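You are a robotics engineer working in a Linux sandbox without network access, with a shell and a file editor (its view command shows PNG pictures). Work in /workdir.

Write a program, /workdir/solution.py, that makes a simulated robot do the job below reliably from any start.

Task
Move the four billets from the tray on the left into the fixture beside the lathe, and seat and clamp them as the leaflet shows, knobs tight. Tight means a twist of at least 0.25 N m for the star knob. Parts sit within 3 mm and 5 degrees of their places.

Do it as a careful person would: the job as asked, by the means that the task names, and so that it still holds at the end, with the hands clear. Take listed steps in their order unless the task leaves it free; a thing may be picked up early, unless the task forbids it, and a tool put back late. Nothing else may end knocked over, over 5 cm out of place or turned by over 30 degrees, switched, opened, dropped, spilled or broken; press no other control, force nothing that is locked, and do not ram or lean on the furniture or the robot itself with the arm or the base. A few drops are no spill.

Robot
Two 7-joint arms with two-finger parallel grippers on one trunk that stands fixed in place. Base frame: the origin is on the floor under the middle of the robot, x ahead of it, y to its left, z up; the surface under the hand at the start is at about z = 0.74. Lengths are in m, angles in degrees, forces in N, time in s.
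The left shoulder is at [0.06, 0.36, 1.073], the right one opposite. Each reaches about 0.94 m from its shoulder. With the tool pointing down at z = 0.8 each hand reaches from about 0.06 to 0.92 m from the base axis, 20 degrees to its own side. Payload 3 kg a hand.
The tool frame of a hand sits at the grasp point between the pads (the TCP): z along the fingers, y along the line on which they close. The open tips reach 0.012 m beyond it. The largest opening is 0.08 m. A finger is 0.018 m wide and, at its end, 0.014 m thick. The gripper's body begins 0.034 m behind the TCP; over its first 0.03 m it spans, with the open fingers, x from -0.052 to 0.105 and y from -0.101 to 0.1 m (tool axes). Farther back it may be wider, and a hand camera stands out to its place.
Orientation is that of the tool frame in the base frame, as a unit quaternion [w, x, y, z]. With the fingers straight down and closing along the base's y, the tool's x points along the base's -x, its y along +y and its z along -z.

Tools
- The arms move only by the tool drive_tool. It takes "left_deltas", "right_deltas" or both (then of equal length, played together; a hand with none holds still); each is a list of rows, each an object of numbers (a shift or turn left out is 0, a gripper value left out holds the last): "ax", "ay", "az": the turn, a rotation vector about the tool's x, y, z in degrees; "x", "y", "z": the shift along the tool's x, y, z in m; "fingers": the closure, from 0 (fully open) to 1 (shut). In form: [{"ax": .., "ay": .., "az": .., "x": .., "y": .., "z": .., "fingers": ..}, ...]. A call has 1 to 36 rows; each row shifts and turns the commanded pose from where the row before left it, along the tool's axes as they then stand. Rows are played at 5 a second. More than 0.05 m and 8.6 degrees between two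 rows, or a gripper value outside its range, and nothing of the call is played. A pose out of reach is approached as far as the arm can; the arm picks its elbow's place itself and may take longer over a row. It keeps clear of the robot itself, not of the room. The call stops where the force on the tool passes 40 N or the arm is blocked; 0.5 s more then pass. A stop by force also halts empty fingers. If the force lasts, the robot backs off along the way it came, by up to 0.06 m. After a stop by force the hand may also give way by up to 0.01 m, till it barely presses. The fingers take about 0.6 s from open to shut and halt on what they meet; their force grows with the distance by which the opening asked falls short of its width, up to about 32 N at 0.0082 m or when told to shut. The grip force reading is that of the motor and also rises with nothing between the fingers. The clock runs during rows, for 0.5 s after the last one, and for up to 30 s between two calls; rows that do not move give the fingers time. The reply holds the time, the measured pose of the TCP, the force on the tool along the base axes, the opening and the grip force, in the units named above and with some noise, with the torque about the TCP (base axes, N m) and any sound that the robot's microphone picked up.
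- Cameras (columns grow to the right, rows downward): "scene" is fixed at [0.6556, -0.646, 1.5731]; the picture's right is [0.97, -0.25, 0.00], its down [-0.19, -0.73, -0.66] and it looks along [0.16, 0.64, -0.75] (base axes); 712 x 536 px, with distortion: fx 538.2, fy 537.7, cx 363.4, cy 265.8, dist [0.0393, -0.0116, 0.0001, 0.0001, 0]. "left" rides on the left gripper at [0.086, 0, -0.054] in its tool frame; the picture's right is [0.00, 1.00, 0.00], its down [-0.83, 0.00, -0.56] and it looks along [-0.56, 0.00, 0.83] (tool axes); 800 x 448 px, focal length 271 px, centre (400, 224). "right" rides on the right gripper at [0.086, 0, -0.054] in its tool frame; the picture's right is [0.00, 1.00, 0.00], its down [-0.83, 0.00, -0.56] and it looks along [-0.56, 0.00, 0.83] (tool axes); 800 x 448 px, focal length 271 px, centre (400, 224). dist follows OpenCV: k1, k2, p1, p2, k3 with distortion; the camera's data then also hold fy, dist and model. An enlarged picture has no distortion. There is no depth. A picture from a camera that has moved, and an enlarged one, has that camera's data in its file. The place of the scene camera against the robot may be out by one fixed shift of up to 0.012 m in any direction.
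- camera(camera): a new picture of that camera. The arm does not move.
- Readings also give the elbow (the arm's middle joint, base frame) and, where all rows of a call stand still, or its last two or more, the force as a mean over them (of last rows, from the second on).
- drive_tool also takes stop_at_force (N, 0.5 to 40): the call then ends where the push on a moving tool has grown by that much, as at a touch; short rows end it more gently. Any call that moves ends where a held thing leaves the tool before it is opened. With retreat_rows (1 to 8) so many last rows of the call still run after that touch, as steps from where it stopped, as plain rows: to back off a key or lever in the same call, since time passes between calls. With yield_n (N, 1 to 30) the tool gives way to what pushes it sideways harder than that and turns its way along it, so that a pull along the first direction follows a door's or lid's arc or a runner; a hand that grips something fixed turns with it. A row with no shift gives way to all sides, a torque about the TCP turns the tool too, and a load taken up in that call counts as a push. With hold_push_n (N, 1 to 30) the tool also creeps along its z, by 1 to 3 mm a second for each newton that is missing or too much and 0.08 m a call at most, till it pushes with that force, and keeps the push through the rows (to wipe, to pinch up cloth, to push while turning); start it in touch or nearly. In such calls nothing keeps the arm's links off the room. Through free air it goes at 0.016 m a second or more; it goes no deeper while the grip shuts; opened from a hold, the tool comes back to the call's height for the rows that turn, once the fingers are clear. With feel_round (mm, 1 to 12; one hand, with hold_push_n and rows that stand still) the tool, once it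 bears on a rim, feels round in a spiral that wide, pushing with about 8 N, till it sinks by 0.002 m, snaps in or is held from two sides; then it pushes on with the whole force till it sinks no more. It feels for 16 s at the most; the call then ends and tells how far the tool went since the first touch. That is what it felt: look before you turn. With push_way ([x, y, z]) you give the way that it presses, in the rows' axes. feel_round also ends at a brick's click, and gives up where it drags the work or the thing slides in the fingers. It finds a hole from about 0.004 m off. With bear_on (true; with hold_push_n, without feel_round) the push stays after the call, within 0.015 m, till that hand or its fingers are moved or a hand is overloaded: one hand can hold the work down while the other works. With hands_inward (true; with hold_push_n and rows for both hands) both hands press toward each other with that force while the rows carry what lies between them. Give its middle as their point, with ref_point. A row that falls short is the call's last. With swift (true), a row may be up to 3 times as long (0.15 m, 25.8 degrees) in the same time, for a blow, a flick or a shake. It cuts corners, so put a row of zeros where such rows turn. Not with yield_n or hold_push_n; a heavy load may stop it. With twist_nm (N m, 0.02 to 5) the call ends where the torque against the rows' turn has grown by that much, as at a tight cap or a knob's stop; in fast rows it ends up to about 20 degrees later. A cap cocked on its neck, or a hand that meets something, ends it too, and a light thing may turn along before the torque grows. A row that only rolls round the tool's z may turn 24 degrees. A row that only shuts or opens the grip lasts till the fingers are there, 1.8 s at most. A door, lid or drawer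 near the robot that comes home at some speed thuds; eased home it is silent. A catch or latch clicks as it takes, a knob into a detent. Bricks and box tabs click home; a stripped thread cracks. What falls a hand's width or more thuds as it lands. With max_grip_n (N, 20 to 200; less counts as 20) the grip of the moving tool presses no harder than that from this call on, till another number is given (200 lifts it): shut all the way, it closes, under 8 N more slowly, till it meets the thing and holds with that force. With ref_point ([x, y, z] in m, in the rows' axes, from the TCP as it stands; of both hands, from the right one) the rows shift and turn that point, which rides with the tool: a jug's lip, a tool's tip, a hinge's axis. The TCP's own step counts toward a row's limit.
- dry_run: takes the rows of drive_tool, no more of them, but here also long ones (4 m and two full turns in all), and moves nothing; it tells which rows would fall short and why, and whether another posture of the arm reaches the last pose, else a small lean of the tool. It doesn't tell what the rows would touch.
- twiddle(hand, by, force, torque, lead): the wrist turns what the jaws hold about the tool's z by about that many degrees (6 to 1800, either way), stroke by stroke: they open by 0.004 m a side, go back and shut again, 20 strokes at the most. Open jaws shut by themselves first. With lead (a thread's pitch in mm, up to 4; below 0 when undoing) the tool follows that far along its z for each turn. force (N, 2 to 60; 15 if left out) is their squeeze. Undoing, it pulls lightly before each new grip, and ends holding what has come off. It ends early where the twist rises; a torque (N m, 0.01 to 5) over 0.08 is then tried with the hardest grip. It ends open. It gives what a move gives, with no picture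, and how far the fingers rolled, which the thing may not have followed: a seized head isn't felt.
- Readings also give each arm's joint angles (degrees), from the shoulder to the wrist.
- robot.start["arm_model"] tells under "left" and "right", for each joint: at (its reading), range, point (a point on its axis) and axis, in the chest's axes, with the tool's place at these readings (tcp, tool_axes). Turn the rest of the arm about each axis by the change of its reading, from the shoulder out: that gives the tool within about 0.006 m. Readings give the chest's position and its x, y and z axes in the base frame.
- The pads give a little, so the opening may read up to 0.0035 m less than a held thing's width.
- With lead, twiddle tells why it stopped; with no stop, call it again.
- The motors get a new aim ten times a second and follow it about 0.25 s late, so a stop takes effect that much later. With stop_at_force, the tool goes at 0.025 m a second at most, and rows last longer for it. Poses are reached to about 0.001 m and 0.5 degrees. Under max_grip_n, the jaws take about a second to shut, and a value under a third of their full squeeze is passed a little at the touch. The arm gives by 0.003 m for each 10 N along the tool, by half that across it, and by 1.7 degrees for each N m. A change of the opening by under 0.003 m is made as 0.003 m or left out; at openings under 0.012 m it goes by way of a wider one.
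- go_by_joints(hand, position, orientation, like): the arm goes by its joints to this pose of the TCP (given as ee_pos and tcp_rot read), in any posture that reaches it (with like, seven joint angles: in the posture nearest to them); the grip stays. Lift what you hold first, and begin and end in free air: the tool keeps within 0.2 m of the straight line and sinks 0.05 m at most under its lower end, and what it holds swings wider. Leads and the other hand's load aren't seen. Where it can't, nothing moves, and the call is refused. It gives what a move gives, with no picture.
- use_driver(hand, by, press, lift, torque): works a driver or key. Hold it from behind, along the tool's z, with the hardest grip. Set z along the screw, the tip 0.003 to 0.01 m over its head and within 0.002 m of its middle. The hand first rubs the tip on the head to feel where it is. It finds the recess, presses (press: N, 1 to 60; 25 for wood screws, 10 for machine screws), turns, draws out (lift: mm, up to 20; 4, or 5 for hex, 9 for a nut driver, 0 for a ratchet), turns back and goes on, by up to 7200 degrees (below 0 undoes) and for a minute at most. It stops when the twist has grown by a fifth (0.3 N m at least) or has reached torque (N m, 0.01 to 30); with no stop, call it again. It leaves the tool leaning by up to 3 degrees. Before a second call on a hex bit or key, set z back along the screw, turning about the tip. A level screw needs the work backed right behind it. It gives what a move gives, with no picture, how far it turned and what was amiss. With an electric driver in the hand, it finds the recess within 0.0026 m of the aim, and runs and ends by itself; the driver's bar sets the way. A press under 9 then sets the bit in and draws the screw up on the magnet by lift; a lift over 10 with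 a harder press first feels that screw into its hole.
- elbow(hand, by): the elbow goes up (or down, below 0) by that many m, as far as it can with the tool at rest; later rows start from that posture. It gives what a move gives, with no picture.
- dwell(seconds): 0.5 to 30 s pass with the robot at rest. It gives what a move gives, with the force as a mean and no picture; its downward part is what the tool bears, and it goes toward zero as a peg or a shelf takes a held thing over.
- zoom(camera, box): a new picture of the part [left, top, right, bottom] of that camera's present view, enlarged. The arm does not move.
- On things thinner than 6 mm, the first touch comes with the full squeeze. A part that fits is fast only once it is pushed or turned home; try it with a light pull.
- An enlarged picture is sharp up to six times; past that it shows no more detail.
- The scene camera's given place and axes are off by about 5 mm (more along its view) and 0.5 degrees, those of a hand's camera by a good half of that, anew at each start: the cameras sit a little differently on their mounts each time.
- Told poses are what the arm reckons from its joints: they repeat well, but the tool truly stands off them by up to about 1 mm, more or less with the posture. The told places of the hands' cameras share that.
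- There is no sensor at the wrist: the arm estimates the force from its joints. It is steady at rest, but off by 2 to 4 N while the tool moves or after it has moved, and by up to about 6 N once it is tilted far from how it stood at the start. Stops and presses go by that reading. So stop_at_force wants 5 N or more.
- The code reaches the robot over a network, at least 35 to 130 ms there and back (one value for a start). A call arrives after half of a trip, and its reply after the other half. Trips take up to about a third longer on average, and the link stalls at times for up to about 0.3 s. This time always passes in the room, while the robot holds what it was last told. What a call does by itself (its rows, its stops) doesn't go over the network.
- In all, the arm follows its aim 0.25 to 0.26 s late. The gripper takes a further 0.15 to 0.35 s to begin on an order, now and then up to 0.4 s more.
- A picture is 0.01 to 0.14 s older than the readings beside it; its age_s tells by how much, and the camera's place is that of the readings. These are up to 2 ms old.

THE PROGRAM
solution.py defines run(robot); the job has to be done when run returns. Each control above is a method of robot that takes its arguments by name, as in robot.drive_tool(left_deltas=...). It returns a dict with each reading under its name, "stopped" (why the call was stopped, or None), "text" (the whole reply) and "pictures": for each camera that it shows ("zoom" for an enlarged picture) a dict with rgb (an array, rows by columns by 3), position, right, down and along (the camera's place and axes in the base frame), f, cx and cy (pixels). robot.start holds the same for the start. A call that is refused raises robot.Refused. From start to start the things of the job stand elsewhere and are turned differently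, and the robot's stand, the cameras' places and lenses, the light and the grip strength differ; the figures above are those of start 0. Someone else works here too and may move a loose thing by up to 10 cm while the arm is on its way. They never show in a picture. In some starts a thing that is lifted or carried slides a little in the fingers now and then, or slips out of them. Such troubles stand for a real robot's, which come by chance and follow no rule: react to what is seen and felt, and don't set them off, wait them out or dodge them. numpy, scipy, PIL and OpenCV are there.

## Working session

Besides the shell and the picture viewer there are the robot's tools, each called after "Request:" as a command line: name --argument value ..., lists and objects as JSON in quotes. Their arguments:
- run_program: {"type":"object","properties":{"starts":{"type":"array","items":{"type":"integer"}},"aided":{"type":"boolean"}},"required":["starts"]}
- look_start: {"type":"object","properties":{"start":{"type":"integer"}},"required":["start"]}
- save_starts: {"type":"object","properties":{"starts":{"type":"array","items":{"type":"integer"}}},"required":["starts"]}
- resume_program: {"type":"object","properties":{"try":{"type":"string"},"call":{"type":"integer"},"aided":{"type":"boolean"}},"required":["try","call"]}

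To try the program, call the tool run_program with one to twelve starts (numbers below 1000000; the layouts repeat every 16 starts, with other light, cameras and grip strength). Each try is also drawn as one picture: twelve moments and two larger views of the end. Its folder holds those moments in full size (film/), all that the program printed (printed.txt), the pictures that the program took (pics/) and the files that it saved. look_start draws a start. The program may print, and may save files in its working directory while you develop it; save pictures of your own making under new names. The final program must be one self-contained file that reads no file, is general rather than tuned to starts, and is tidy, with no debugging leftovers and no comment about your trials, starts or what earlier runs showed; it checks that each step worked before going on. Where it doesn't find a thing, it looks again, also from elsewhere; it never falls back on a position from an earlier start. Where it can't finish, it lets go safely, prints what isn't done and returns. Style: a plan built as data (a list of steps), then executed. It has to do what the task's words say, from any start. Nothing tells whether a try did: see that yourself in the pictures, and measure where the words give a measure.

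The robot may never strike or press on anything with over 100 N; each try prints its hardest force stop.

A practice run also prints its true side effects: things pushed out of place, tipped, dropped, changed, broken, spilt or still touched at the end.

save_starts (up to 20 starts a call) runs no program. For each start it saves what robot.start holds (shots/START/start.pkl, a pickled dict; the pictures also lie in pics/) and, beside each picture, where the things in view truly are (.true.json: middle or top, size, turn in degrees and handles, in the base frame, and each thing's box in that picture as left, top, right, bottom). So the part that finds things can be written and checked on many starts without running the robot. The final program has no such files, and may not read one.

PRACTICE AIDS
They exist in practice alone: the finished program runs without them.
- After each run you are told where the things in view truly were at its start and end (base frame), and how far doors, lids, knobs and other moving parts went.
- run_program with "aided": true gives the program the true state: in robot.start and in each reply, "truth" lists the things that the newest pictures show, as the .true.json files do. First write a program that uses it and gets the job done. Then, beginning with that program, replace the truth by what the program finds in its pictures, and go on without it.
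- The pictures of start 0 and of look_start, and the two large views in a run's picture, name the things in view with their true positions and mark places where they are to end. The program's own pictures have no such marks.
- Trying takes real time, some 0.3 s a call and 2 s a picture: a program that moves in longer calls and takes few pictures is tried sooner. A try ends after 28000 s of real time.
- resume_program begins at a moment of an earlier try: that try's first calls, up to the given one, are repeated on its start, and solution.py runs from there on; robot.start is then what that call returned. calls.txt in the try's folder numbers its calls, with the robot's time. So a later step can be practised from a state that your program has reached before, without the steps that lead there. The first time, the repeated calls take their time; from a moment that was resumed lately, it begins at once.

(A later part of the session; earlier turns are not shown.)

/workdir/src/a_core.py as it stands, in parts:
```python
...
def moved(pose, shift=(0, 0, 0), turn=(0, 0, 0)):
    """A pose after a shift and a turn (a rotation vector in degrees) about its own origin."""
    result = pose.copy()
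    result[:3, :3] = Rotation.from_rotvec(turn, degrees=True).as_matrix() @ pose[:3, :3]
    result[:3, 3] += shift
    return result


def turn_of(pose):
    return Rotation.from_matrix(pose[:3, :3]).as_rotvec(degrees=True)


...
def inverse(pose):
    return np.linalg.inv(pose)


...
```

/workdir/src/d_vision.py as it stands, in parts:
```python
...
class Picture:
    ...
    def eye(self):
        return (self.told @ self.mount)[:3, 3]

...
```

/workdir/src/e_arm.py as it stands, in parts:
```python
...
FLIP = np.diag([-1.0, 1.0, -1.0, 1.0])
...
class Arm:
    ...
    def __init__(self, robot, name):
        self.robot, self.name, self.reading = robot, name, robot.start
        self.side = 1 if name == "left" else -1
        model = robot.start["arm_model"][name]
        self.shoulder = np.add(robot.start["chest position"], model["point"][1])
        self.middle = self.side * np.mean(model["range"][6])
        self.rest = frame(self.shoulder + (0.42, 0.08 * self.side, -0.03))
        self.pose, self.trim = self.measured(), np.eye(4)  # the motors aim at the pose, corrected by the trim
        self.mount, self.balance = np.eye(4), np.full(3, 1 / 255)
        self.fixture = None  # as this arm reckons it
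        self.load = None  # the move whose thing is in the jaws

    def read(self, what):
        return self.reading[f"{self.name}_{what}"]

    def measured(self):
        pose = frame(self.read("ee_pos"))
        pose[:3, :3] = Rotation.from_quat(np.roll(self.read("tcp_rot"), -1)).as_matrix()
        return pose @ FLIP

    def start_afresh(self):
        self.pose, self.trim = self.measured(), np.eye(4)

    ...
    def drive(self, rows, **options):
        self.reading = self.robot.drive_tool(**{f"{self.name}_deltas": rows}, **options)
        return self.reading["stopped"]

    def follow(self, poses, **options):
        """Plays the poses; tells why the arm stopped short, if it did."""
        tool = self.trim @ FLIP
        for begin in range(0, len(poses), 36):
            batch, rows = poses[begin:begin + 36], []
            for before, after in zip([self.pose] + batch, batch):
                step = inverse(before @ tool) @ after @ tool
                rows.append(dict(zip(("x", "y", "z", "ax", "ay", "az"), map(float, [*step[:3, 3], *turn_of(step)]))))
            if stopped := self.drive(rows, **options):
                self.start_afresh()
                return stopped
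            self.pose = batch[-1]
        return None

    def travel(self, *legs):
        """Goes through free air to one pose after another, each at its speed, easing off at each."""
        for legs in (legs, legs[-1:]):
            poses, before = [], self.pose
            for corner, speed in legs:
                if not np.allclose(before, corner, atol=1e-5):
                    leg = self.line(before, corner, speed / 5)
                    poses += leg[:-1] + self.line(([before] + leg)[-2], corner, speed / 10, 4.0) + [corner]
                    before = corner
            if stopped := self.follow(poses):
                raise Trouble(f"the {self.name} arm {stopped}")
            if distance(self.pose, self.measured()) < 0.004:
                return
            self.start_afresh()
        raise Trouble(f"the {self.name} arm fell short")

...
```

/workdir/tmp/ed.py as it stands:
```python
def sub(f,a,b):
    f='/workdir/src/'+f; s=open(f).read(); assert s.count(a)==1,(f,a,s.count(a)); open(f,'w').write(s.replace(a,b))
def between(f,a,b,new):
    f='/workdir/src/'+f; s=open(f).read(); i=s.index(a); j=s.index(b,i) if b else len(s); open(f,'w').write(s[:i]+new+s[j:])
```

```bash
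cd /workdir; cat src/h_job.py; cat tmp/devwrap.py; cat tmp/mkres.py; cat tmp/dev.py; cat tmp/ed.py
```

```text
# ---------------------------------------------------------------- doing the job

TABLE_HEIGHT = 0.74
FIXTURE_VIEWS = [(0.24, 65, -5), (0.28, 0, 15), (0.26, 0, -20), (0.24, -60, -10), (0.24, -115, 0)]  # away, swing, tilt
SURVEY_VIEWS = [(0.36, 0, -15), (0.30, -50, -15), (0.32, 45, -10), (0.26, -10, 5), (0.30, -100, -20)]
CLOSE_VIEW = (0.17, 0, 5)
ATTEMPTS = 10
HOLD_SPREAD = [0.0025, 0.0018, 0.002, 0.5, 3, 3]


class Job:
    def __init__(self, robot):
        self.robot = robot
        self.arms = [Arm(robot, "right"), Arm(robot, "left")]
        self.bench = None
        self.views = itertools.cycle(SURVEY_VIEWS)
        self.focus = None  # where the part in work was last known to be

    # ---- getting about

    def go(self, arm, goal):
        for other in self.arms:
            if other is not arm and distance(other.pose, other.rest) > 0.01:
                self.go_alone(other, other.rest)
        self.go_alone(arm, goal)

    def go_alone(self, arm, goal):
        up, *across, down = self.bench.route(arm, goal) if self.bench else [arm.pose, goal, goal]
        arm.travel((up, 0.08), *[(corner, 0.16 if arm.load else 0.22) for corner in across], (down, 0.08))

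    def view(self, arm, target, view):
        self.go(arm, arm.viewpoint(target, *view))
        return arm.look()

    def nearest_arm(self, spot):
        return min(self.arms, key=lambda arm: np.linalg.norm(arm.shoulder - spot))

    # ---- finding things

    def find_fixture(self):
        height = TABLE_HEIGHT + PLATE[2]
        at_start = (arm.picture(self.robot.start["pictures"][arm.name]) for arm in self.arms)
        elsewhere = (self.view(arm, np.array([0.75, aside * arm.side, height]), view)
                     for view in SURVEY_VIEWS[:3] for arm in self.arms for aside in (0.1, 0.35))
        for picture in itertools.chain(at_start, elsewhere):
            fixture = find_fixture(picture, height)
            if fixture is not None:
                return fixture
        raise Trouble("the fixture is nowhere to be seen")

    def calibrate(self, arm, rough):
        """Finds the fixture exactly, together with the place and the colour cast of the arm's camera."""
        for extra in (0.0, 0.04):
            pictures = [self.view(arm, rough[:3, 3], (away + extra, swing, tilt)) for away, swing, tilt in FIXTURE_VIEWS]
            fixture = reconcile(pictures, rough)
            if all((likeness([picture], FIXTURE, fixture, []) or 0) > LIKELY for picture in pictures):
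                around = apply(fixture, ring(0.17, 72) - PLATE[2] * UP)
                wood = np.vstack([picture.colours(around)[picture.shows(around, [(FIXTURE.solids, fixture)])]
                                  for picture in pictures])
                arm.fixture, arm.mount, arm.balance = fixture, pictures[0].mount, arm.balance * WOOD / np.median(wood, 0)
                for picture in pictures:
                    picture.balance = arm.balance
                return pictures
        raise Trouble(f"the {arm.name} camera's pictures of the fixture do not agree")

    def side_of(self, arm):
        return self.bench.fixture[:3, 3] + (0, 0.27 * arm.side, -0.01)

    def prepare(self):
        rough = self.find_fixture()
        close, wide = [], []
        for arm in self.arms:
            arm.set_fingers(OPENING)
            close += self.calibrate(arm, rough)
            self.bench = Bench(arm.fixture)
            wide += [self.view(arm, self.side_of(arm), view) for view in SURVEY_VIEWS[:2]]
        self.bench.take_stock(wide, thorough=False)
        self.bench.chart(close + wide)
        self.look_round([])

    def look_round(self, spots):
        """Looks at these spots, and then elsewhere for as long as any part is missing."""
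        elsewhere = [self.side_of(arm) for arm in self.arms] + [self.bench.fixture[:3, 3]]
        for count, spot in enumerate(spots + elsewhere):
            if count >= len(spots) and not any(self.bench.missing(part) for part in PARTS):
                return
            arm = self.nearest_arm(spot)
            pictures = [self.view(arm, spot, next(self.views)) for _ in range(2)]
            self.bench.take_stock(pictures, thorough=True)
            self.bench.chart(pictures)

    def check_on(self, arm, thing, level):
        """Measures a thing that lies near where it is thought to be."""
        part = thing.part
        shifts = grid(*[steps(0.008, 0.001)] * 2, [0] if level else (0, 0.003, 0.006, 0.009))
        score, pose = locate(arm.look(), part.shape, thing.pose @ spins(part), shifts, self.bench.screens(thing),
                             looseness(part, level))
        if score < 0.9 * LIKELY:
            self.bench.things.remove(thing)
            raise Trouble(f"the {part.name} is not where it should be")
        thing.pose = pose

    def check_hold(self, arm):
        """Measures how the part sits in the jaws; gives the shift by which the same picture corrects the fixture."""
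        move, hand, picture = arm.load, arm.measured(), arm.look()
        part, screens = move.thing.part, self.bench.screens(move.thing)
        poses = [hand @ frame(tilt=tilt) @ move.held @ spin for tilt in steps(12, 3) for spin in spins(part)]
        slides = np.arange(-0.004, 0.012, 0.0005)[:, None] * -hand[2, :3]
        score, pose = locate(picture, part.shape, poses, slides, screens, HOLD_SPREAD, hand[:3, :3])
        if score < 0.8 * LIKELY:
            raise Trouble(f"the {part.name} does not sit in the jaws as it should")
        move.held = inverse(hand) @ unspun(part, pose, hand @ move.held)
        fixture = fit([picture], FIXTURE, arm.fixture, screens[1:] + [(part.shape.solids, pose)], [0.002] * 3 + [0] * 3)
        return (fixture - arm.fixture)[:3, 3]

    def is_at(self, arm, thing, step):
        self.check_on(arm, thing, level=False)
        seat = step.seat(arm.fixture)
        askew = wrapped(angles(thing.pose)[0] - angles(seat)[0], 180) if thing.part is STRAP else 0
        return distance(thing.pose, seat) < 0.0028 and lean(thing.pose) < 4 and abs(askew) < 4

    # ---- moving parts

    def reach_down(self, arm, grasp, what):
        """Lowers the open hand on to a part, and remembers the place of anything that it meets instead."""
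        arm.settle(raised(grasp, 0.025))
        if arm.feel(grasp, 10) > 0.003:
            tips = grid([0], (arm.read("grip_width") / 2 + 0.007) * np.array([-1, 1]), [-0.012])
            self.bench.bumps.append(apply(arm.measured(), tips))
            raise Trouble(f"the hand met something on its way to the {what.name}")
        arm.travel((grasp, 0.03))

    def take(self, move):
        """Tells whether the thing was still there to be taken as planned."""
        arm, thing, part = move.arm, move.thing, move.thing.part
        thing.pose, self.focus = move.start, move.start[:3, 3]
        arm.set_fingers(move.width + SPARE_TO_TAKE)
        self.go(arm, raised(move.start @ inverse(move.held), 0.05))
        self.check_on(arm, thing, level=lean(thing.pose) < 0.5)
        if distance(thing.pose, move.start) > 0.004:
            return False
        self.reach_down(arm, unspun(part, thing.pose, move.start) @ inverse(move.held), part)
        if abs(arm.set_fingers(0) - move.width) > 0.004:
            raise Trouble(f"the jaws did not close on the {part.name}")
        arm.load = move
        self.bench.bumps.clear()
        return True

    def lower(self, move):
        """Brings the held part over its target, lines it up and lowers it."""
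        arm, part = move.arm, move.thing.part
        travel = part.travel - part.drop if move.final else 0.004
        for _ in range(3):
            over = raised(move.target @ inverse(move.held), travel + 0.008)
            self.go(arm, over) if distance(arm.pose, over) > 0.001 else None
            self.focus = move.target[:3, 3]
            shift = self.check_hold(arm)
            put = moved(move.target, shift * move.final) @ inverse(move.held)
            hand = Hand(move.width + SPARE_TO_LET_GO)
            if not arm.comfort(put) or self.bench.arm_gap(arm, hand, put, self.bench.obstacles(move.thing)) < -0.002:
                raise Trouble(f"the {part.name} has slid too far in the jaws")
            arm.settle(raised(put, travel + 0.003))
            there = arm.ease_down(put)
            if abs(arm.read("grip_width") - move.width) > 0.004:
                raise Trouble(f"the {part.name} has slipped out")
            if there:
                return
            arm.travel((raised(arm.pose, put[2, 3] + travel + 0.008 - arm.pose[2, 3]), 0.03))
        raise Trouble(f"the {part.name} does not go in")

    def let_go(self, arm, pose):
        arm.set_fingers(arm.load.width + SPARE_TO_LET_GO)
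        arm.load.thing.pose, arm.load = pose, None
        arm.travel((raised(arm.pose, 0.05), 0.06))

    def seat(self, step):
        """Makes one move toward seating a part; tells whether it is seated."""
        part, seat = step.part, step.seat(self.bench.fixture)
        loose = [thing for thing in self.bench.things if thing.part is part and not thing.seated]
        if not loose:
            raise Trouble(f"no {part.name} is to be seen")
        thing = min(loose, key=lambda thing: distance(thing.pose, seat))
        if distance(thing.pose, seat) < 0.004:
            arm = self.nearest_arm(seat[:3, 3])
            self.go(arm, arm.viewpoint(seat[:3, 3], *CLOSE_VIEW))
            thing.seated = self.is_at(arm, thing, step)
            if thing.seated:
                return True
        seats = [step.seat(arm.fixture) for arm in self.arms]
        move = next_move(self.bench, self.arms, [thing] if distance(thing.pose, seat) < 0.07 else loose, seats)
        if not move:
            self.bench.bumps.clear()
            raise Trouble(f"no hand can bring a {part.name} to its place")
        if not self.take(move):
            return False
        self.lower(move)
        self.let_go(move.arm, move.rest)
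        move.thing.seated = move.final and self.is_at(move.arm, move.thing, step)
        return move.thing.seated

    def tighten(self, step):
        """Runs a knob down its stud, stroke by stroke, and pulls it up; tells whether it ends tight on its strap."""
        thing = min(self.bench.things, key=lambda thing: distance(thing.pose, step.seat(self.bench.fixture)))
        arm, grip = self.nearest_arm(thing.pose[:3, 3]), KNOB.grips[0]
        self.focus = middle = step.seat(arm.fixture)[:3, 3] - grip.depth * UP
        begin, third, end = (frame(middle - share * STROKE_LEAD * UP, bearing(middle - arm.shoulder) + (0.5 - share) * STROKE,
                                   STROKE_TILT) for share in (0, 0.4, 1))
        arm.set_fingers(grip.width + SPARE_TO_TAKE)
        self.go(arm, raised(begin, 0.04))
        self.reach_down(arm, begin, KNOB)
        idle, resisted, twist = [], False, 0.0
        while twist < SURE_TWIST and len(idle) < STROKES:
            arm.settle(begin)
            idle.append(arm.read("moment")[2])
            if abs(arm.set_fingers(0) - grip.width) > 0.004:
                raise Trouble("the jaws did not close on the star knob")
            twist = arm.pull_up(third, np.mean(idle)) if resisted else 0.0
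            resisted = not resisted and arm.follow(arm.line(begin, end, 0.01), twist_nm=SURE_TWIST)
            arm.set_fingers(grip.width + SPARE_TO_TAKE)
        arm.travel((raised(arm.pose, 0.05), 0.06))
        thing.pose = step.seat(arm.fixture)
        return self.is_at(arm, thing, step) and twist >= SURE_TWIST

    # ---- when things go wrong

    def free_hands(self):
        """Sets down what a hand still holds, and lifts the hands clear."""
        for arm in self.arms:
            if arm.load and abs(arm.set_fingers(0) - arm.load.width) < 0.004:
                self.set_down(arm)
            elif arm.load:
                self.bench.things.remove(arm.load.thing)
                self.focus, arm.load = arm.pose[:3, 3], None
            if distance(arm.pose, arm.rest) > 0.01:
                arm.set_fingers(arm.read("grip_width") + SPARE_TO_LET_GO)
                self.go_alone(arm, arm.rest)

    def set_down(self, arm):
        """Puts the held part on a free spot, upright if it can be, or else back where it came from."""
        move = arm.load
        hand, points, hold = Hand(move.width + SPARE_TO_LET_GO), self.bench.obstacles(move.thing), inverse(move.held)
        put, rest = move.start @ hold, move.start
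        for lying in (True, False):
            merit, pose, settled = max(((*best_stance(self.bench, arm, hand, stances(move.thing.part, target, hold[None])[0], points), settled)
                                        for target, settled in stopovers(self.bench, self.arms, move.thing, lying)), key=first, default=(0, 0, 0))
            put, rest = (pose, settled) if merit else (put, rest)
        self.focus = put[:3, 3]
        self.go(arm, raised(put, 0.015))
        arm.feel(raised(put, -0.003), 7)
        self.let_go(arm, rest)

    def carry_out(self, step):
        troubled = False
        for _ in range(ATTEMPTS):
            try:
                if troubled:
                    self.free_hands()
                    self.look_round([self.focus * [1, 1, 0] + self.bench.fixture[2, 3] * UP])
                    troubled = False
                if getattr(self, step.action)(step):
                    return
            except Trouble as trouble:
                print(f"{step}: {trouble}")
                troubled = True
        raise Trouble(f"could not {step}")


def run(robot):
    job, to_do = Job(robot), list(PLAN)
    try:
        job.prepare()
        while to_do:
            job.carry_out(to_do[0])
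            print(f"done: {to_do.pop(0)}")
    except (Trouble, robot.Refused) as trouble:
        print(f"Stopping: {trouble}")
        print("Not done: " + "; ".join(map(str, to_do)))
    for _ in range(3):
        try:
            job.free_hands()
            return
        except (Trouble, robot.Refused) as trouble:
            print(f"The hands are not clear yet: {trouble}")


# ======================================================== DEV ONLY
import pickle as _pk, time as _tm, traceback as _tb
np.set_printoptions(suppress=True, linewidth=200, precision=1)
_T = open('trace.txt', 'w'); _S = open('looks.pkl', 'wb'); _G = dict(job=None, truth=[], t=0, calls=0, n=0, t0=_tm.time())
def _log(*a): print(f"[{_G['calls']} {_G['t']:.0f}s {_tm.time()-_G['t0']:.0f}r]", *a, file=_T, flush=True)
def _p(pose): return f"{pose[:3,3]*1000} {angles(pose)}"
class _R:
    def __init__(s, r): s.r = r; s.start = r.start; s.Refused = r.Refused
    def __getattr__(s, k):
        def f(**kw):
            _G['calls'] += 1
            out = getattr(s.r, k)(**kw)
            _G['t'] = out.get('time', _G['t']); _G['truth'] = out.get('truth', _G['truth'])
            if out.get('stopped'): _log('   stop', k, out['stopped'][:150])
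            if 'sound' in out or 'heard' in out.get('text', '') or 'thud' in out.get('text', ''): _log('   SOUND', out.get('sound') or out['text'][-200:])
            return out
        return f
def _truth(part, pose):
    c = apply(pose, (part.shape.skin.min(0) + part.shape.skin.max(0)) / 2)
    ts = [t for t in _G['truth'] if t['name'] == part.name]
    if not ts: return ''
    t = min(ts, key=lambda t: np.linalg.norm(t['centre'] - c))
    return f"err {(c - t['centre'])*1000} ttilt {t['tilt']}"
def _wrap(cls, name, after=None, before=None):
    old = getattr(cls, name)
    def new(self, *a, **k):
        if before: before(self, *a, **k)
        r = old(self, *a, **k)
        if after: after(r, self, *a, **k)
        return r
    setattr(cls, name, new)
def _keep(r, arm, shot):
    b = _G['job'].bench; _G['n'] += 1
    meta = {k: v for k, v in shot.items() if k != 'rgb'}
    _pk.dump(dict(n=_G['n'], call=_G['calls'], hand=arm.name, meta=meta, png=cv2.imencode('.png', shot['rgb'])[1], mount=arm.mount, balance=arm.balance,
                  pose=arm.measured(), width=arm.read('grip_width'), fixture=arm.fixture, truth=_G['truth'],
                  load=arm.load and (arm.load.thing.part.name, arm.load.held),
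                  things=b and [(t.part.name, t.pose, t.seated) for t in b.things]), _S); _S.flush()
_wrap(Arm, 'picture', _keep)
_wrap(Job, '__init__', lambda r, j, robot: _G.update(job=j))
_wrap(Job, 'calibrate', lambda r, j, arm, rough: _log('cal', arm.name, _p(arm.fixture), 'mount', arm.mount[:3, 3] * 1000, [round(likeness([p], FIXTURE, arm.fixture, []), 2) for p in r]))
def _stock(r, b, pictures, thorough):
    _log('stock', thorough, 'missing', [(p.name, b.missing(p)) for p in PARTS if b.missing(p)])
    for t in b.things:
        if not t.seated: _log('     ', t.part.name, _p(t.pose))
_wrap(Bench, 'take_stock', _stock)
def _chart(r, b, pictures): _pk.dump((b.cells, b.seen, b.bare, b.pale, b.clutter, b.boards), open('chart.pkl', 'wb'))
_wrap(Bench, 'chart', _chart)
def _move(j, m):
    pick, put = m.start @ inverse(m.held), m.target @ inverse(m.held)
    _log('MOVE', m.arm.name, m.thing.part.name, 'final' if m.final else 'relay', round(m.merit, 2), f'w{m.width*1000:.0f} lean {lean(m.start):.0f}>{lean(m.target):.0f}', 'pick', _p(pick), f'sl {m.arm.slack(pick)*1000:.0f}', 'put', _p(put), f'sl {m.arm.slack(put)*1000:.0f}')
_wrap(Job, 'take', lambda r, j, m: _log('  took', r, m.arm.read('grip_width'), m.arm.read('grasp_force')), _move)
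_locate = locate
def locate(*a, **k):
    r = _locate(*a, **k); _G['score'] = r[0]; return r
_wrap(Job, 'check_on', lambda r, j, arm, t, level: _log('  on', f"{_G['score']:.2f}", _p(t.pose), _truth(t.part, t.pose)))
_wrap(Job, 'check_hold', lambda r, j, arm: _log('  hold', f"{_G['score']:.2f}", 'loc', r * 1000, 'shift', (arm.load.held - _G['held'])[:3, 3] * 1000, 'turn', Rotation.from_matrix((arm.load.held @ inverse(_G['held']))[:3, :3]).as_rotvec(degrees=True), _truth(arm.load.thing.part, arm.measured() @ arm.load.held)),
      lambda j, arm: _G.update(held=arm.load.held))
_wrap(Arm, 'feel', lambda r, arm, goal, force: _log('  feel', force, 'left', (arm.measured()[:3, 3] - goal[:3, 3]) * 1000, 'F', np.array(arm.read('contact_force'))))
_wrap(Arm, 'pull_up', lambda r, arm, g, idle: _log('  pull_up', round(r, 2), 'idle', round(idle, 2), 'left', round(angles(arm.pose)[0] - angles(g)[0]), 'F', np.array(arm.read('contact_force')), arm.read('grasp_force')))
_wrap(Arm, 'start_afresh', None, lambda arm: _log('   afresh', (arm.measured() - arm.pose)[:3, 3] * 1000, turn_of(inverse(arm.pose) @ arm.measured())))
_wrap(Job, 'is_at', lambda r, j, arm, t, step: _log('  is_at', r, _p(inverse(step.seat(arm.fixture)) @ t.pose)))
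def _ease0(arm, goal): _G['c0'] = _G['calls']; _G['n0'] = len(arm.line(arm.pose, goal, 0.0025))
_wrap(Arm, 'ease_down', lambda r, arm, goal: _log('  ease', r, 'probes', _G['calls'] - _G['c0'] - _G['n0'], 'left', (arm.measured()[:3, 3] - goal[:3, 3]) * 1000, 'cmd', (arm.pose[:3, 3] - goal[:3, 3]) * 1000), _ease0)
_print = print
def print(*a, **k):
    if k: return _print(*a, **k)
    _log('##', *a, f"(score {_G.get('score', 0):.2f})")
    if not str(a[0]).startswith('done'): _print(*a)
_run = run
def run(robot):
    _pk.dump(dict(arm_model=robot.start['arm_model']), open('model.pkl', 'wb'))
    try: _run(_R(robot))
    except SystemExit: pass
    except Exception: _log(_tb.format_exc()); _print(_tb.format_exc()[-900:])
    _print(f"calls {_G['calls']} pics {_G['n']} sim {_G['t']:.0f}s real {_tm.time() - _G['t0']:.0f}s cpu {_tm.process_time():.0f}s mem {__import__('resource').getrusage(0).ru_maxrss // 1024}")
# mkres.py RUN CALL [expfile] -> solution.py that resumes with the job's state as of the last picture before CALL
import sys,pickle,base64,subprocess,zlib,glob
run,call=sys.argv[1],int(sys.argv[2])
f=open(f'/workdir/runs/{run}/looks.pkl','rb'); last={}; things=None; ln=None
while True:
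    try: l=pickle.load(f)
    except EOFError: break
    if l['call']<=call: last[l['hand']]=l; ln=l
lay=int(run.split('start')[1].split('_')[0])%16
mf=glob.glob(f'/workdir/runs/{run}/model.pkl')
st=pickle.load(open(mf[0] if mf else f'/workdir/shots/{lay}/start.pkl','rb'))
state=dict(model=st['arm_model'],arms={h:(l['mount'],l['balance'],l['fixture']) for h,l in last.items()},things=ln['things'],chart=pickle.load(open(f'/workdir/runs/{run}/chart.pkl','rb')))
subprocess.run(['/workdir/build.sh','dev'])
s=open('/workdir/solution.py').read()
s+=f'''
import base64 as _b, zlib as _z
_ST=_pk.loads(_z.decompress(_b.b64decode({base64.b64encode(zlib.compress(pickle.dumps(state)))!r})))
PN={{p.name:p for p in PARTS}}
def _restore(job):
    for a in job.arms: a.mount,a.balance,a.fixture=_ST['arms'][a.name]
    b=job.bench=Bench(job.arms[1].fixture)
    b.things=[Thing(PN[n],p,s) for n,p,s in _ST['things']]
    _,b.seen,b.bare,b.pale,b.clutter,b.boards=_ST['chart']
def experiment(job): pass
def _prep(job):
    _restore(job); experiment(job)
Job.prepare=_prep
_run2=run
def run(robot):
    robot.start.setdefault('arm_model',_ST['model'])
    _run2(robot)
class Enough(BaseException): pass
'''
if len(sys.argv)>3: s+=open(sys.argv[3]).read()
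open('/workdir/solution.py','w').write(s)
import pickle,time,sys,glob
exec(''.join(open(f).read() for f in sorted(glob.glob('/workdir/src/?_*.py'))))
np.set_printoptions(suppress=True,linewidth=200,precision=2)
def pic(l,mount=np.eye(4),bal=np.full(3,1/255)): return Picture(l['pic'],mount,bal,(Hand(l['width']).in_view,l['pose']))
def draw(p,items,zoom=1,crop=None):
    im=(255*(p.rgb/255.)**0.6).astype(np.uint8)
    im=cv2.resize(im,None,fx=zoom,fy=zoom,interpolation=cv2.INTER_CUBIC)
    for shape,pose,screens in items:
        pts,_=p.edges(shape,pose,screens)
        for u,v in (p.project(apply(pose,pts))+.5)*zoom-.5: cv2.circle(im,(int(round(u)),int(round(v))),1 if zoom>1 else 0,(0,255,0),-1)
    if crop:
        c=(p.project(apply(items[0][1],[0,0,-.012]))*zoom).astype(int); w,h=crop
        im=cv2.getRectSubPix(im,(w,h),(float(c[0]),float(c[1])))
    return im
def save(ims,cols,name='a'):
    while len(ims)%cols: ims.append(0*ims[0])
    cv2.imwrite(f'/workdir/tmp/{name}.png',np.vstack([np.hstack(ims[i:i+cols]) for i in range(0,len(ims),cols)])[:,:,::-1])
PN={p.name:p for p in PARTS}
def tpose(t): return frame((*t['centre'][:2],t['foot_top_z'][1]),t['yaw']+(-15 if 'knob' in t['name'] else 90))
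class Fake:
    def __init__(s,st): s.start=st

def looks(run):
    f=open(glob.glob(f'/workdir/runs/{run}*/looks.pkl')[0] if not run.endswith('pkl') else run,'rb'); out={}
    while True:
        try: l=pickle.load(f)
        except EOFError: return out
        out[l['call']]=l
def lpic(l):
    shot=dict(l['meta'],rgb=cv2.imdecode(l['png'],1))
    return Picture(shot,l['mount'],l['balance'],(Hand(l['width']).in_view,l['pose']))
def lbench(l):
    b=Bench(l['fixture']); b.things=[Thing(PN[n],p,s) for n,p,s in l['things']]; return b
def sub(f,a,b):
    f='/workdir/src/'+f; s=open(f).read(); assert s.count(a)==1,(f,a,s.count(a)); open(f,'w').write(s.replace(a,b))
def between(f,a,b,new):
    f='/workdir/src/'+f; s=open(f).read(); i=s.index(a); j=s.index(b,i) if b else len(s); open(f,'w').write(s[:i]+new+s[j:])
```

```bash
cd /workdir; ls runs | tail -30; cat solution.py | tail -60; cat runs/028*/printed.txt
```

```text
017_start16
018_start16
019_start32
019_start33
019_start35
019_start38
019_start41
019_start44
020_start3
021_start3
022_start3
022_start9
023_start48
023_start49
023_start52
023_start55
023_start59
023_start60
024_start59
025_start48
026_start48
027_start66
027_start69
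027_start70
027_start72
027_start74
027_start77
027_start78
027_start79
028_start16
        put, rest = move.start @ hold, move.start
        for lying in (True, False):
            merit, pose, settled = max(((*best_stance(self.bench, arm, hand, stances(move.thing.part, target, hold[None])[0], points), settled)
                                        for target, settled in stopovers(self.bench, self.arms, move.thing, lying)), key=first, default=(0, 0, 0))
            put, rest = (pose, settled) if merit else (put, rest)
        self.focus = put[:3, 3]
        self.go(arm, raised(put, 0.015))
        arm.feel(raised(put, -0.003), 7)
        self.let_go(arm, rest)

    def carry_out(self, step):
        troubled = False
        for _ in range(ATTEMPTS):
            try:
                if troubled:
                    self.free_hands()
                    self.look_round([self.focus * [1, 1, 0] + self.bench.fixture[2, 3] * UP])
                    troubled = False
                if getattr(self, step.action)(step):
                    return
            except Trouble as trouble:
                print(f"{step}: {trouble}")
                troubled = True
        raise Trouble(f"could not {step}")


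def run(robot):
    job, to_do = Job(robot), list(PLAN)
    try:
        job.prepare()
        while to_do:
            job.carry_out(to_do[0])
            print(f"done: {to_do.pop(0)}")
    except (Trouble, robot.Refused) as trouble:
        print(f"Stopping: {trouble}")
        print("Not done: " + "; ".join(map(str, to_do)))
    for _ in range(3):
        try:
            job.free_hands()
            return
        except (Trouble, robot.Refused) as trouble:
            print(f"The hands are not clear yet: {trouble}")
def run(robot):
    np.set_printoptions(suppress=True, precision=2)
    R=Arm(robot,'right')
    def test(tag,row,n=3):
        a=R.measured()
        for k in range(n): R.drive([row]*36)
        d=inverse(a@FLIP)@R.measured()@FLIP
        print(tag,'shift',d[:3,3]*1000,'turn',turn_of(d),'asked',{k:round(v*36*n*(1000 if len(k)==1 else 1),2) for k,v in row.items()})
    test('a',dict(x=0.00004))
    test('b',dict(x=-0.00014))
    test('c',dict(az=0.04))
    test('d',dict(az=-0.144))
    test('e',dict(y=0.001044,ax=0.104),1)
    R.start_afresh(); home=R.pose
    far=frame((.75,-.05,.86),80,25)
    for k in range(4):
        R.follow(R.line(R.pose,far,.04)+[far]); print('far',(R.measured()-far)[:3,3]*1000,turn_of(inverse(far)@R.measured()))
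        R.follow(R.line(R.pose,raised(home,0),.013)+[home]); print('home',(R.measured()-home)[:3,3]*1000,turn_of(inverse(home)@R.measured()))
a shift [-0.1  0.1  0. ] turn [0. 0. 0.] asked {'x': 4.32}
b shift [-10.8  -0.3   0.1] turn [0. 0. 0.] asked {'x': -15.12}
c shift [ 0.   0.  -0.1] turn [0.   0.   4.01] asked {'az': 4.32}
d shift [ 0.17 -0.41  0.1 ] turn [ -0.    -0.11 -14.45] asked {'az': -15.55}
e shift [-0.22 37.07  1.09] turn [ 3.32  0.19 -0.36] asked {'y': 37.58, 'ax': 3.74}
far [ 0.4 -1.5 -0.5] [ 0.03 -0.02  0.27]
home [-0.4  0.1  0.1] [-0.38 -0.43  0.22]
far [ 0.2 -1.8 -0.6] [-0.09  0.56  0.31]
home [ 0.2 -0.4  0.6] [-0.01 -0.11 -0.  ]
far [ 0.  -1.3 -0.2] [0.32 0.18 0.13]
home [ 0.2 -0.4  0.8] [-0.32  0.26 -0.11]
far [-0.3 -1.7 -0.2] [0.06 0.4  0.18]
home [-0.3  0.3  0.6] [-0.46  0.04  0.  ]
```

```bash
cd /workdir; cat > tmp/e1.py <<'EOF'
exec(open('/workdir/tmp/ed.py').read())
sub('e_arm.py','''        self.pose, self.trim = self.measured(), np.eye(4)  # the motors aim at the pose, corrected by the trim
''','''        self.start_afresh()
''')
sub('e_arm.py','''        self.pose, self.trim = self.measured(), np.eye(4)

''','''        """The motors aim at the pose that is wanted, corrected by a trim."""
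        self.pose, self.trim, self.aim = self.measured(), np.eye(4), self.measured() @ FLIP

''')
between('e_arm.py','    def follow(self','    def travel(','''    def row_to(self, pose):
        """The robot rounds its rows; what one row loses by that, the next makes up."""
        step = inverse(self.aim) @ pose @ self.trim @ FLIP
        shift, turn = step[:3, 3].round(4), turn_of(step).round(2)
        self.pose, self.aim = pose, self.aim @ moved(np.eye(4), shift, turn)
        return dict(zip(("x", "y", "z", "ax", "ay", "az"), map(float, [*shift, *turn])))

    def follow(self, poses, **options):
        """Plays the poses; tells why the arm stopped short, if it did."""
        for begin in range(0, len(poses), 36):
            if stopped := self.drive([self.row_to(pose) for pose in poses[begin:begin + 36]], **options):
                self.start_afresh()
                return stopped
        return None

''')
EOF
python tmp/e1.py; grep -h -E "hold|ease|is_at|##" runs/027_start66/trace.txt | cut -c1-200 | head -70; cat tmp/v5.py
```

```text
[43 112s 173r]   hold 0.71 loc [-0.7 -0.1  1.3] shift [-0.9  1.2  2.8] turn [ 0.5  2.2 -0.2] err [-2.8  0.2  1.7] ttilt 0
[57 124s 187r]   ease False probes 4 left [-1.9  0.2  1. ] cmd [-1.9  0.2  1. ]
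[60 130s 195r]   hold 0.70 loc [-0.5 -0.   1.5] shift [-0.9  0.2  0.4] turn [ 0.1  0.5 -0. ] err [-3.8  0.1  1.3] ttilt 2
[93 155s 225r]   ease False probes 23 left [-2.6  0.4 12. ] cmd [-0.6 -2.3  9.8]
[96 160s 231r]   hold 0.73 loc [-0.7 -0.1  1.3] shift [-0.3 -0.   0.2] turn [-0.3  0.5  0.1] err [-3.5  0.7  0.7] ttilt 2
[128 185s 263r]   ease False probes 22 left [-3.3 -0.   4.6] cmd [-3.3 -0.   4.6]
[129 186s 265r] ## seat the far left black seat bush: the black seat bush does not go in (score 0.73)
[150 238s 319r]   hold 0.70 loc [-0.6 -0.   1.1] shift [-1.1  0.8  0.3] turn [ 0.3  0.3 -0.1] err [-0.2 -0.1  0.2] ttilt 0
[160 246s 329r]   ease True probes 0 left [-0.5  0.5 -0.4] cmd [0. 0. 0.]
[163 249s 332r]   is_at True [-0.   0.2  0.7] [ 0.  -0.2 -0.1]
[163 249s 332r] ## done: seat the far left black seat bush (score 0.71)
[175 282s 362r]   hold 0.49 loc [-0.4  0.5  0.9] shift [ 0.6 -0.9  1.1] turn [-0.   0.9  0. ] err [-0.9  0.5  0. ] ttilt 0
[185 291s 373r]   ease True probes 0 left [ 0.1 -0.4  0.1] cmd [0. 0. 0.]
[188 294s 377r]   is_at True [-0.9  0.1 -0. ] [ 0.  -0.1  0.3]
[188 294s 377r] ## done: seat the near left black seat bush (score 0.62)
[201 332s 416r]   hold 0.70 loc [-0.6  0.1  2. ] shift [-0.9  1.   0.8] turn [-0.1  0.3  0. ] err [-0.8  0.7  1.3] ttilt 0
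[215 343s 432r]   ease True probes 4 left [-0.4  0.3  0.3] cmd [-1.  -0.2  0. ]
[218 346s 435r]   is_at True [ 0.3 -0.   1.2] [-0.   0.   0.1]
[218 346s 435r] ## done: seat the far right bronze seat bush (score 0.78)
[230 380s 465r]   hold 0.91 loc [-0.6  0.4  0.6] shift [-1.6 -0.8  1. ] turn [0.1 0.6 0.1] err [-1.   0.9  0.2] ttilt 0
[240 389s 475r]   ease True probes 0 left [0.2 0.2 0.4] cmd [0. 0. 0.]
[243 392s 479r]   is_at True [-0.5  0.2  0.7] [-0.   1.8  0.4]
[243 392s 479r] ## done: seat the near right bronze seat bush (score 0.87)
[253 414s 501r]   hold 0.73 loc [-0.1  0.1  0.9] shift [0.3 0.4 0.4] turn [-0.2 -0.   0.1] err [-0.5  0.6  0.4] ttilt 0
[268 426s 517r]   ease True probes 0 left [-0.1  0.4 -0.3] cmd [0. 0. 0.]
[271 430s 520r]   is_at True [1.4 0.  0.7] [0.2 0.2 0.3]
[271 430s 520r] ## done: seat the far left long aluminium billet (score 0.76)
[281 447s 535r]   hold 0.74 loc [-0.3 -0.2  0.9] shift [-0.1 -0.  -0.1] turn [-0.1  0.4  0. ] err [-0.7  0.4  1.2] ttilt 0
[297 460s 550r]   ease True probes 0 left [-0.1 -0.3 -0.1] cmd [0. 0. 0.]
[300 464s 552r]   is_at True [-0.3 -0.4  2. ] [ 0.  -0.1  0.3]
[300 464s 552r] ## done: seat the near left long aluminium billet (score 0.81)
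[310 482s 566r]   hold 0.79 loc [0. 0. 0.] shift [-0.1 -0.3  0.1] turn [ 0.2  0.2 -0. ] err [-0.1  0.4  0.2] ttilt 0
[317 488s 572r]   ease True probes 0 left [-0.1  0.2 -0.3] cmd [0. 0. 0.]
[330 518s 594r]   hold 0.77 loc [-0.4 -0.1  2. ] shift [-1.3  0.5  0.6] turn [-0.2 -0.   0. ] err [ 1.3 -0.   1.4] ttilt 0
[346 531s 608r]   ease True probes 0 left [ 0.1 -0.   0.2] cmd [0. 0. 0.]
[349 534s 611r]   is_at True [-0.6  0.1  2. ] [-0.  -0.3 -0.2]
[349 534s 611r] ## done: seat the far right short brass billet (score 0.69)
[361 564s 631r]   hold 0.79 loc [0. 0. 0.] shift [-0.2 -0.2  0.3] turn [-0.1  0.6  0. ] err [-0.3  0.7  0.9] ttilt 0
[377 577s 647r]   ease True probes 0 left [-0.1 -0.6  0.4] cmd [0. 0. 0.]
[380 580s 650r]   is_at True [ 0.7 -1.2  0.8] [ 0.1  0.1 -0.4]
[380 580s 650r] ## done: seat the near right short brass billet (score 0.77)
[391 607s 676r]   hold 0.83 loc [-0.3 -0.3  1.6] shift [-0.3  0.4  0.4] turn [-0.   0.5  0.1] err [ 1.  -0.3  1.1] ttilt 0
[407 620s 697r]   ease True probes 1 left [0.2 0.  0.7] cmd [-0.4  0.3  0. ]
[410 624s 701r]   is_at False [-4.2 -0.3  1.7] [-0.2  1.2  1.3]
[420 637s 714r]   hold 0.75 loc [-0.2 -0.3  1.7] shift [3.  0.6 0.3] turn [-0.4  1.6  0.5] err [-0.5  0.1  1.7] ttilt 1
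[435 649s 733r]   ease True probes 0 left [ 0.3  0.4 -0. ] cmd [0. 0. 0.]
[438 652s 736r]   is_at False [-3.6  0.   1.8] [-0.3  1.3  0.9]
[441 664s 743r]   is_at True [ 1.6 -0.8 -1.9] [0.4 1.  0.2]
[441 664s 743r] ## done: seat the left strap clamp (score 0.71)
[452 689s 766r]   hold 0.74 loc [0.  0.4 1.7] shift [-0.5  0.8  0. ] turn [ 0.  -0.3 -0.2] err [1.  0.3 0.5] ttilt 0
[467 701s 786r]   ease True probes 0 left [-0.1 -0.6 -0.3] cmd [0. 0. 0.]
[470 704s 790r]   is_at True [ 0.5 -0.2  0.6] [-0.2  0.2  0.3]
[470 704s 790r] ## done: seat the right strap clamp (score 0.85)
[479 721s 808r]   hold 0.81 loc [0. 0. 0.] shift [-0.2  0.1  0.5] turn [-0.1 -0.2  0. ] err [1.2 1.  1.4] ttilt 0
[486 728s 817r]   ease True probes 0 left [0.7 0.9 2.4] cmd [ 0. -0.  0.]
[489 731s 821r]   is_at True [0.4 0.2 1.9] [28.7  0.3 -0.2]
[489 731s 821r] ## done: seat the left star knob (score 0.86)
[631 1007s 1113r]   is_at True [0.2 0.2 0.4] [-8.   0.6 -0.4]
[631 1007s 1113r] ## done: tighten the left star knob (score 0.80)
[643 1034s 1133r]   hold 0.78 loc [0.6 0.2 1.6] shift [-0.  -0.1  0.2] turn [ 0.1 -0.5 -0. ] err [0.8 1.2 0.9] ttilt 0
[650 1040s 1141r]   ease True probes 0 left [0.  0.4 0.7] cmd [0. 0. 0.]
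[653 1043s 1144r]   is_at True [-0.  -0.4  2. ] [29.9 -0.   0.5]
[653 1043s 1144r] ## done: seat the right star knob (score 0.85)
[781 1301s 1384r]   is_at True [-0.5 -0.8  2.3] [-2.2 -0.7 -0.1]
[781 1301s 1384r] ## done: tighten the right star knob (score 0.79)
# zoomed hold pictures: v5.py RUN:call ...
exec(open('/workdir/tmp/dev.py').read())
ims=[]
for a in sys.argv[1:]:
    run,c=a.split(':'); l=looks(run)[int(c)]; p=lpic(l)
    part=PN[l['load'][0]]; pose=l['pose']@l['load'][1]
    for items in ([],[(part.shape,pose,[])]):
        im=draw(p,[(part.shape,raised(pose,5),[])]*0+items,zoom=3)
        c0=(p.project(apply(pose,[0,0,-.012]))*3)
        im=cv2.getRectSubPix(im,(620,480),(float(c0[0]),float(c0[1]))); cv2.putText(im,a,(5,20),0,.6,(255,255,0),2); ims.append(im)
save(ims,2)
```

```bash
cd /workdir; for r in 69 70 72 74 77 78 79; do echo == $r; grep -h -E "hold|ease|is_at" runs/027_start$r/trace.txt | awk '/hold/{h=$0} /ease/{ if ($5!="True" || $7>0) print h "\n" $0} /is_at False/{print}' | cut -c1-150; done; python tmp/v5.py 027_start66:43 027_start66:175
```

```text
== 69
[43 114s 161r]   hold 0.70 loc [-0.6  0.4  0.6] shift [-0.2 -0.2  0.4] turn [ 0.2  0.5 -0.1] err [-1.4 -0.6  0.2] ttilt 0
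[55 125s 175r]   ease True probes 2 left [-0.2 -0.2  0.4] cmd [ 0.1 -0.7  0. ]
[93 200s 253r]   hold 0.71 loc [-0.1  0.3  0.9] shift [ 0.2 -0.7  0.7] turn [-0.1  0.1  0. ] err [-1.1 -0.6 -0.5] ttilt 0
[104 210s 263r]   ease True probes 1 left [0.1 0.2 0.8] cmd [-0.4  0.3  0. ]
[168 311s 374r]   hold 0.74 loc [-0.4 -0.2  0.6] shift [-0.2 -0.7  0.2] turn [-0.   0.4  0. ] err [-0.3 -0.3  1.2] ttilt 0
[185 326s 394r]   ease True probes 1 left [-0.2  0.4  0.2] cmd [-0.4  0.3  0. ]
== 70
[110 229s 315r]   hold 0.76 loc [0.1 0.1 0.4] shift [ 0.1  0.5 -0.7] turn [-0.1 -0.1  0.1] err [1.3 0.6 0.7] ttilt 0
[123 240s 328r]   ease True probes 3 left [0.3 0.3 0.5] cmd [0.5 0.7 0. ]
== 72
[42 107s 176r]   hold 0.75 loc [-0.5  0.5  0.5] shift [ 0.2  0.6 -0.2] turn [-0.   0.3  0. ] err [0.6 0.7 0.6] ttilt 0
[53 117s 189r]   ease True probes 1 left [-0.4 -0.3 -0.1] cmd [-0.4  0.3  0. ]
== 74
== 77
[64 144s 205r]   hold 0.64 loc [-0.2  0.   0.8] shift [ 0.1 -0.   0.3] turn [-0. -0.  0.] err [-0.1  0.7  0.7] ttilt 0
[74 154s 215r]   ease True probes 1 left [-0.5  0.2  0. ] cmd [-0.4  0.3  0. ]
[89 190s 245r]   hold 0.78 loc [0.1 0.3 1.6] shift [-0.7  0.6  0.6] turn [ 0.1  0.6 -0. ] err [-0.1  0.8  0.3] ttilt 0
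[100 200s 258r]   ease True probes 1 left [-0.1 -0.   1. ] cmd [-0.4  0.3  0. ]
== 78
[42 113s 176r]   hold 0.72 loc [-0.1 -0.1  0.6] shift [1.6 0.4 0. ] turn [-0.5  0.   0.2] err [0.7 0.6 0. ] ttilt 0
[54 124s 189r]   ease True probes 3 left [0.3 0.2 1.1] cmd [0.5 0.7 0. ]
[93 202s 261r]   hold 0.73 loc [0.  0.5 1.1] shift [-0.1  0.4  1. ] turn [-0.1  0.3  0. ] err [0.1 0.4 0.6] ttilt 0
[104 212s 273r]   ease True probes 1 left [-0.6  0.2 -0.4] cmd [-0.4  0.3  0. ]
== 79
[117 251s 303r]   hold 0.93 loc [ 0.  -0.4  0.8] shift [-1.8  0.6  1.4] turn [-0.1  6.  -0.1] err [ 0.6 -0.3  0.5] ttilt 0
[184 306s 374r]   ease False probes 57 left [ 5.7 -0.   7.9] cmd [ 3.6 -5.4  4.9]
[187 310s 381r]   hold 0.80 loc [-0.2 -0.3  1.3] shift [ 0.4 -0.1 -3.2] turn [ -0.2 -12.   -0.1] err [ 1.1  0.1 -2.5] ttilt 27
[216 335s 418r]   ease False probes 20 left [1.2 0.  9.3] cmd [ 0.5 -2.3  7.3]
[219 339s 425r]   hold 0.88 loc [-0.4 -0.4  1.2] shift [-1.   0.3  0.6] turn [-0.1 -3.  -0.1] err [ 0.5  0.2 -1.2] ttilt 15
[294 399s 506r]   ease False probes 67 left [ 2.8 -0.2  3.3] cmd [ 3.3 -4.4  0. ]
[497 711s 793r]   is_at False [-2.8 -0.4 -0.7] [0.1 2.  0.5]
```

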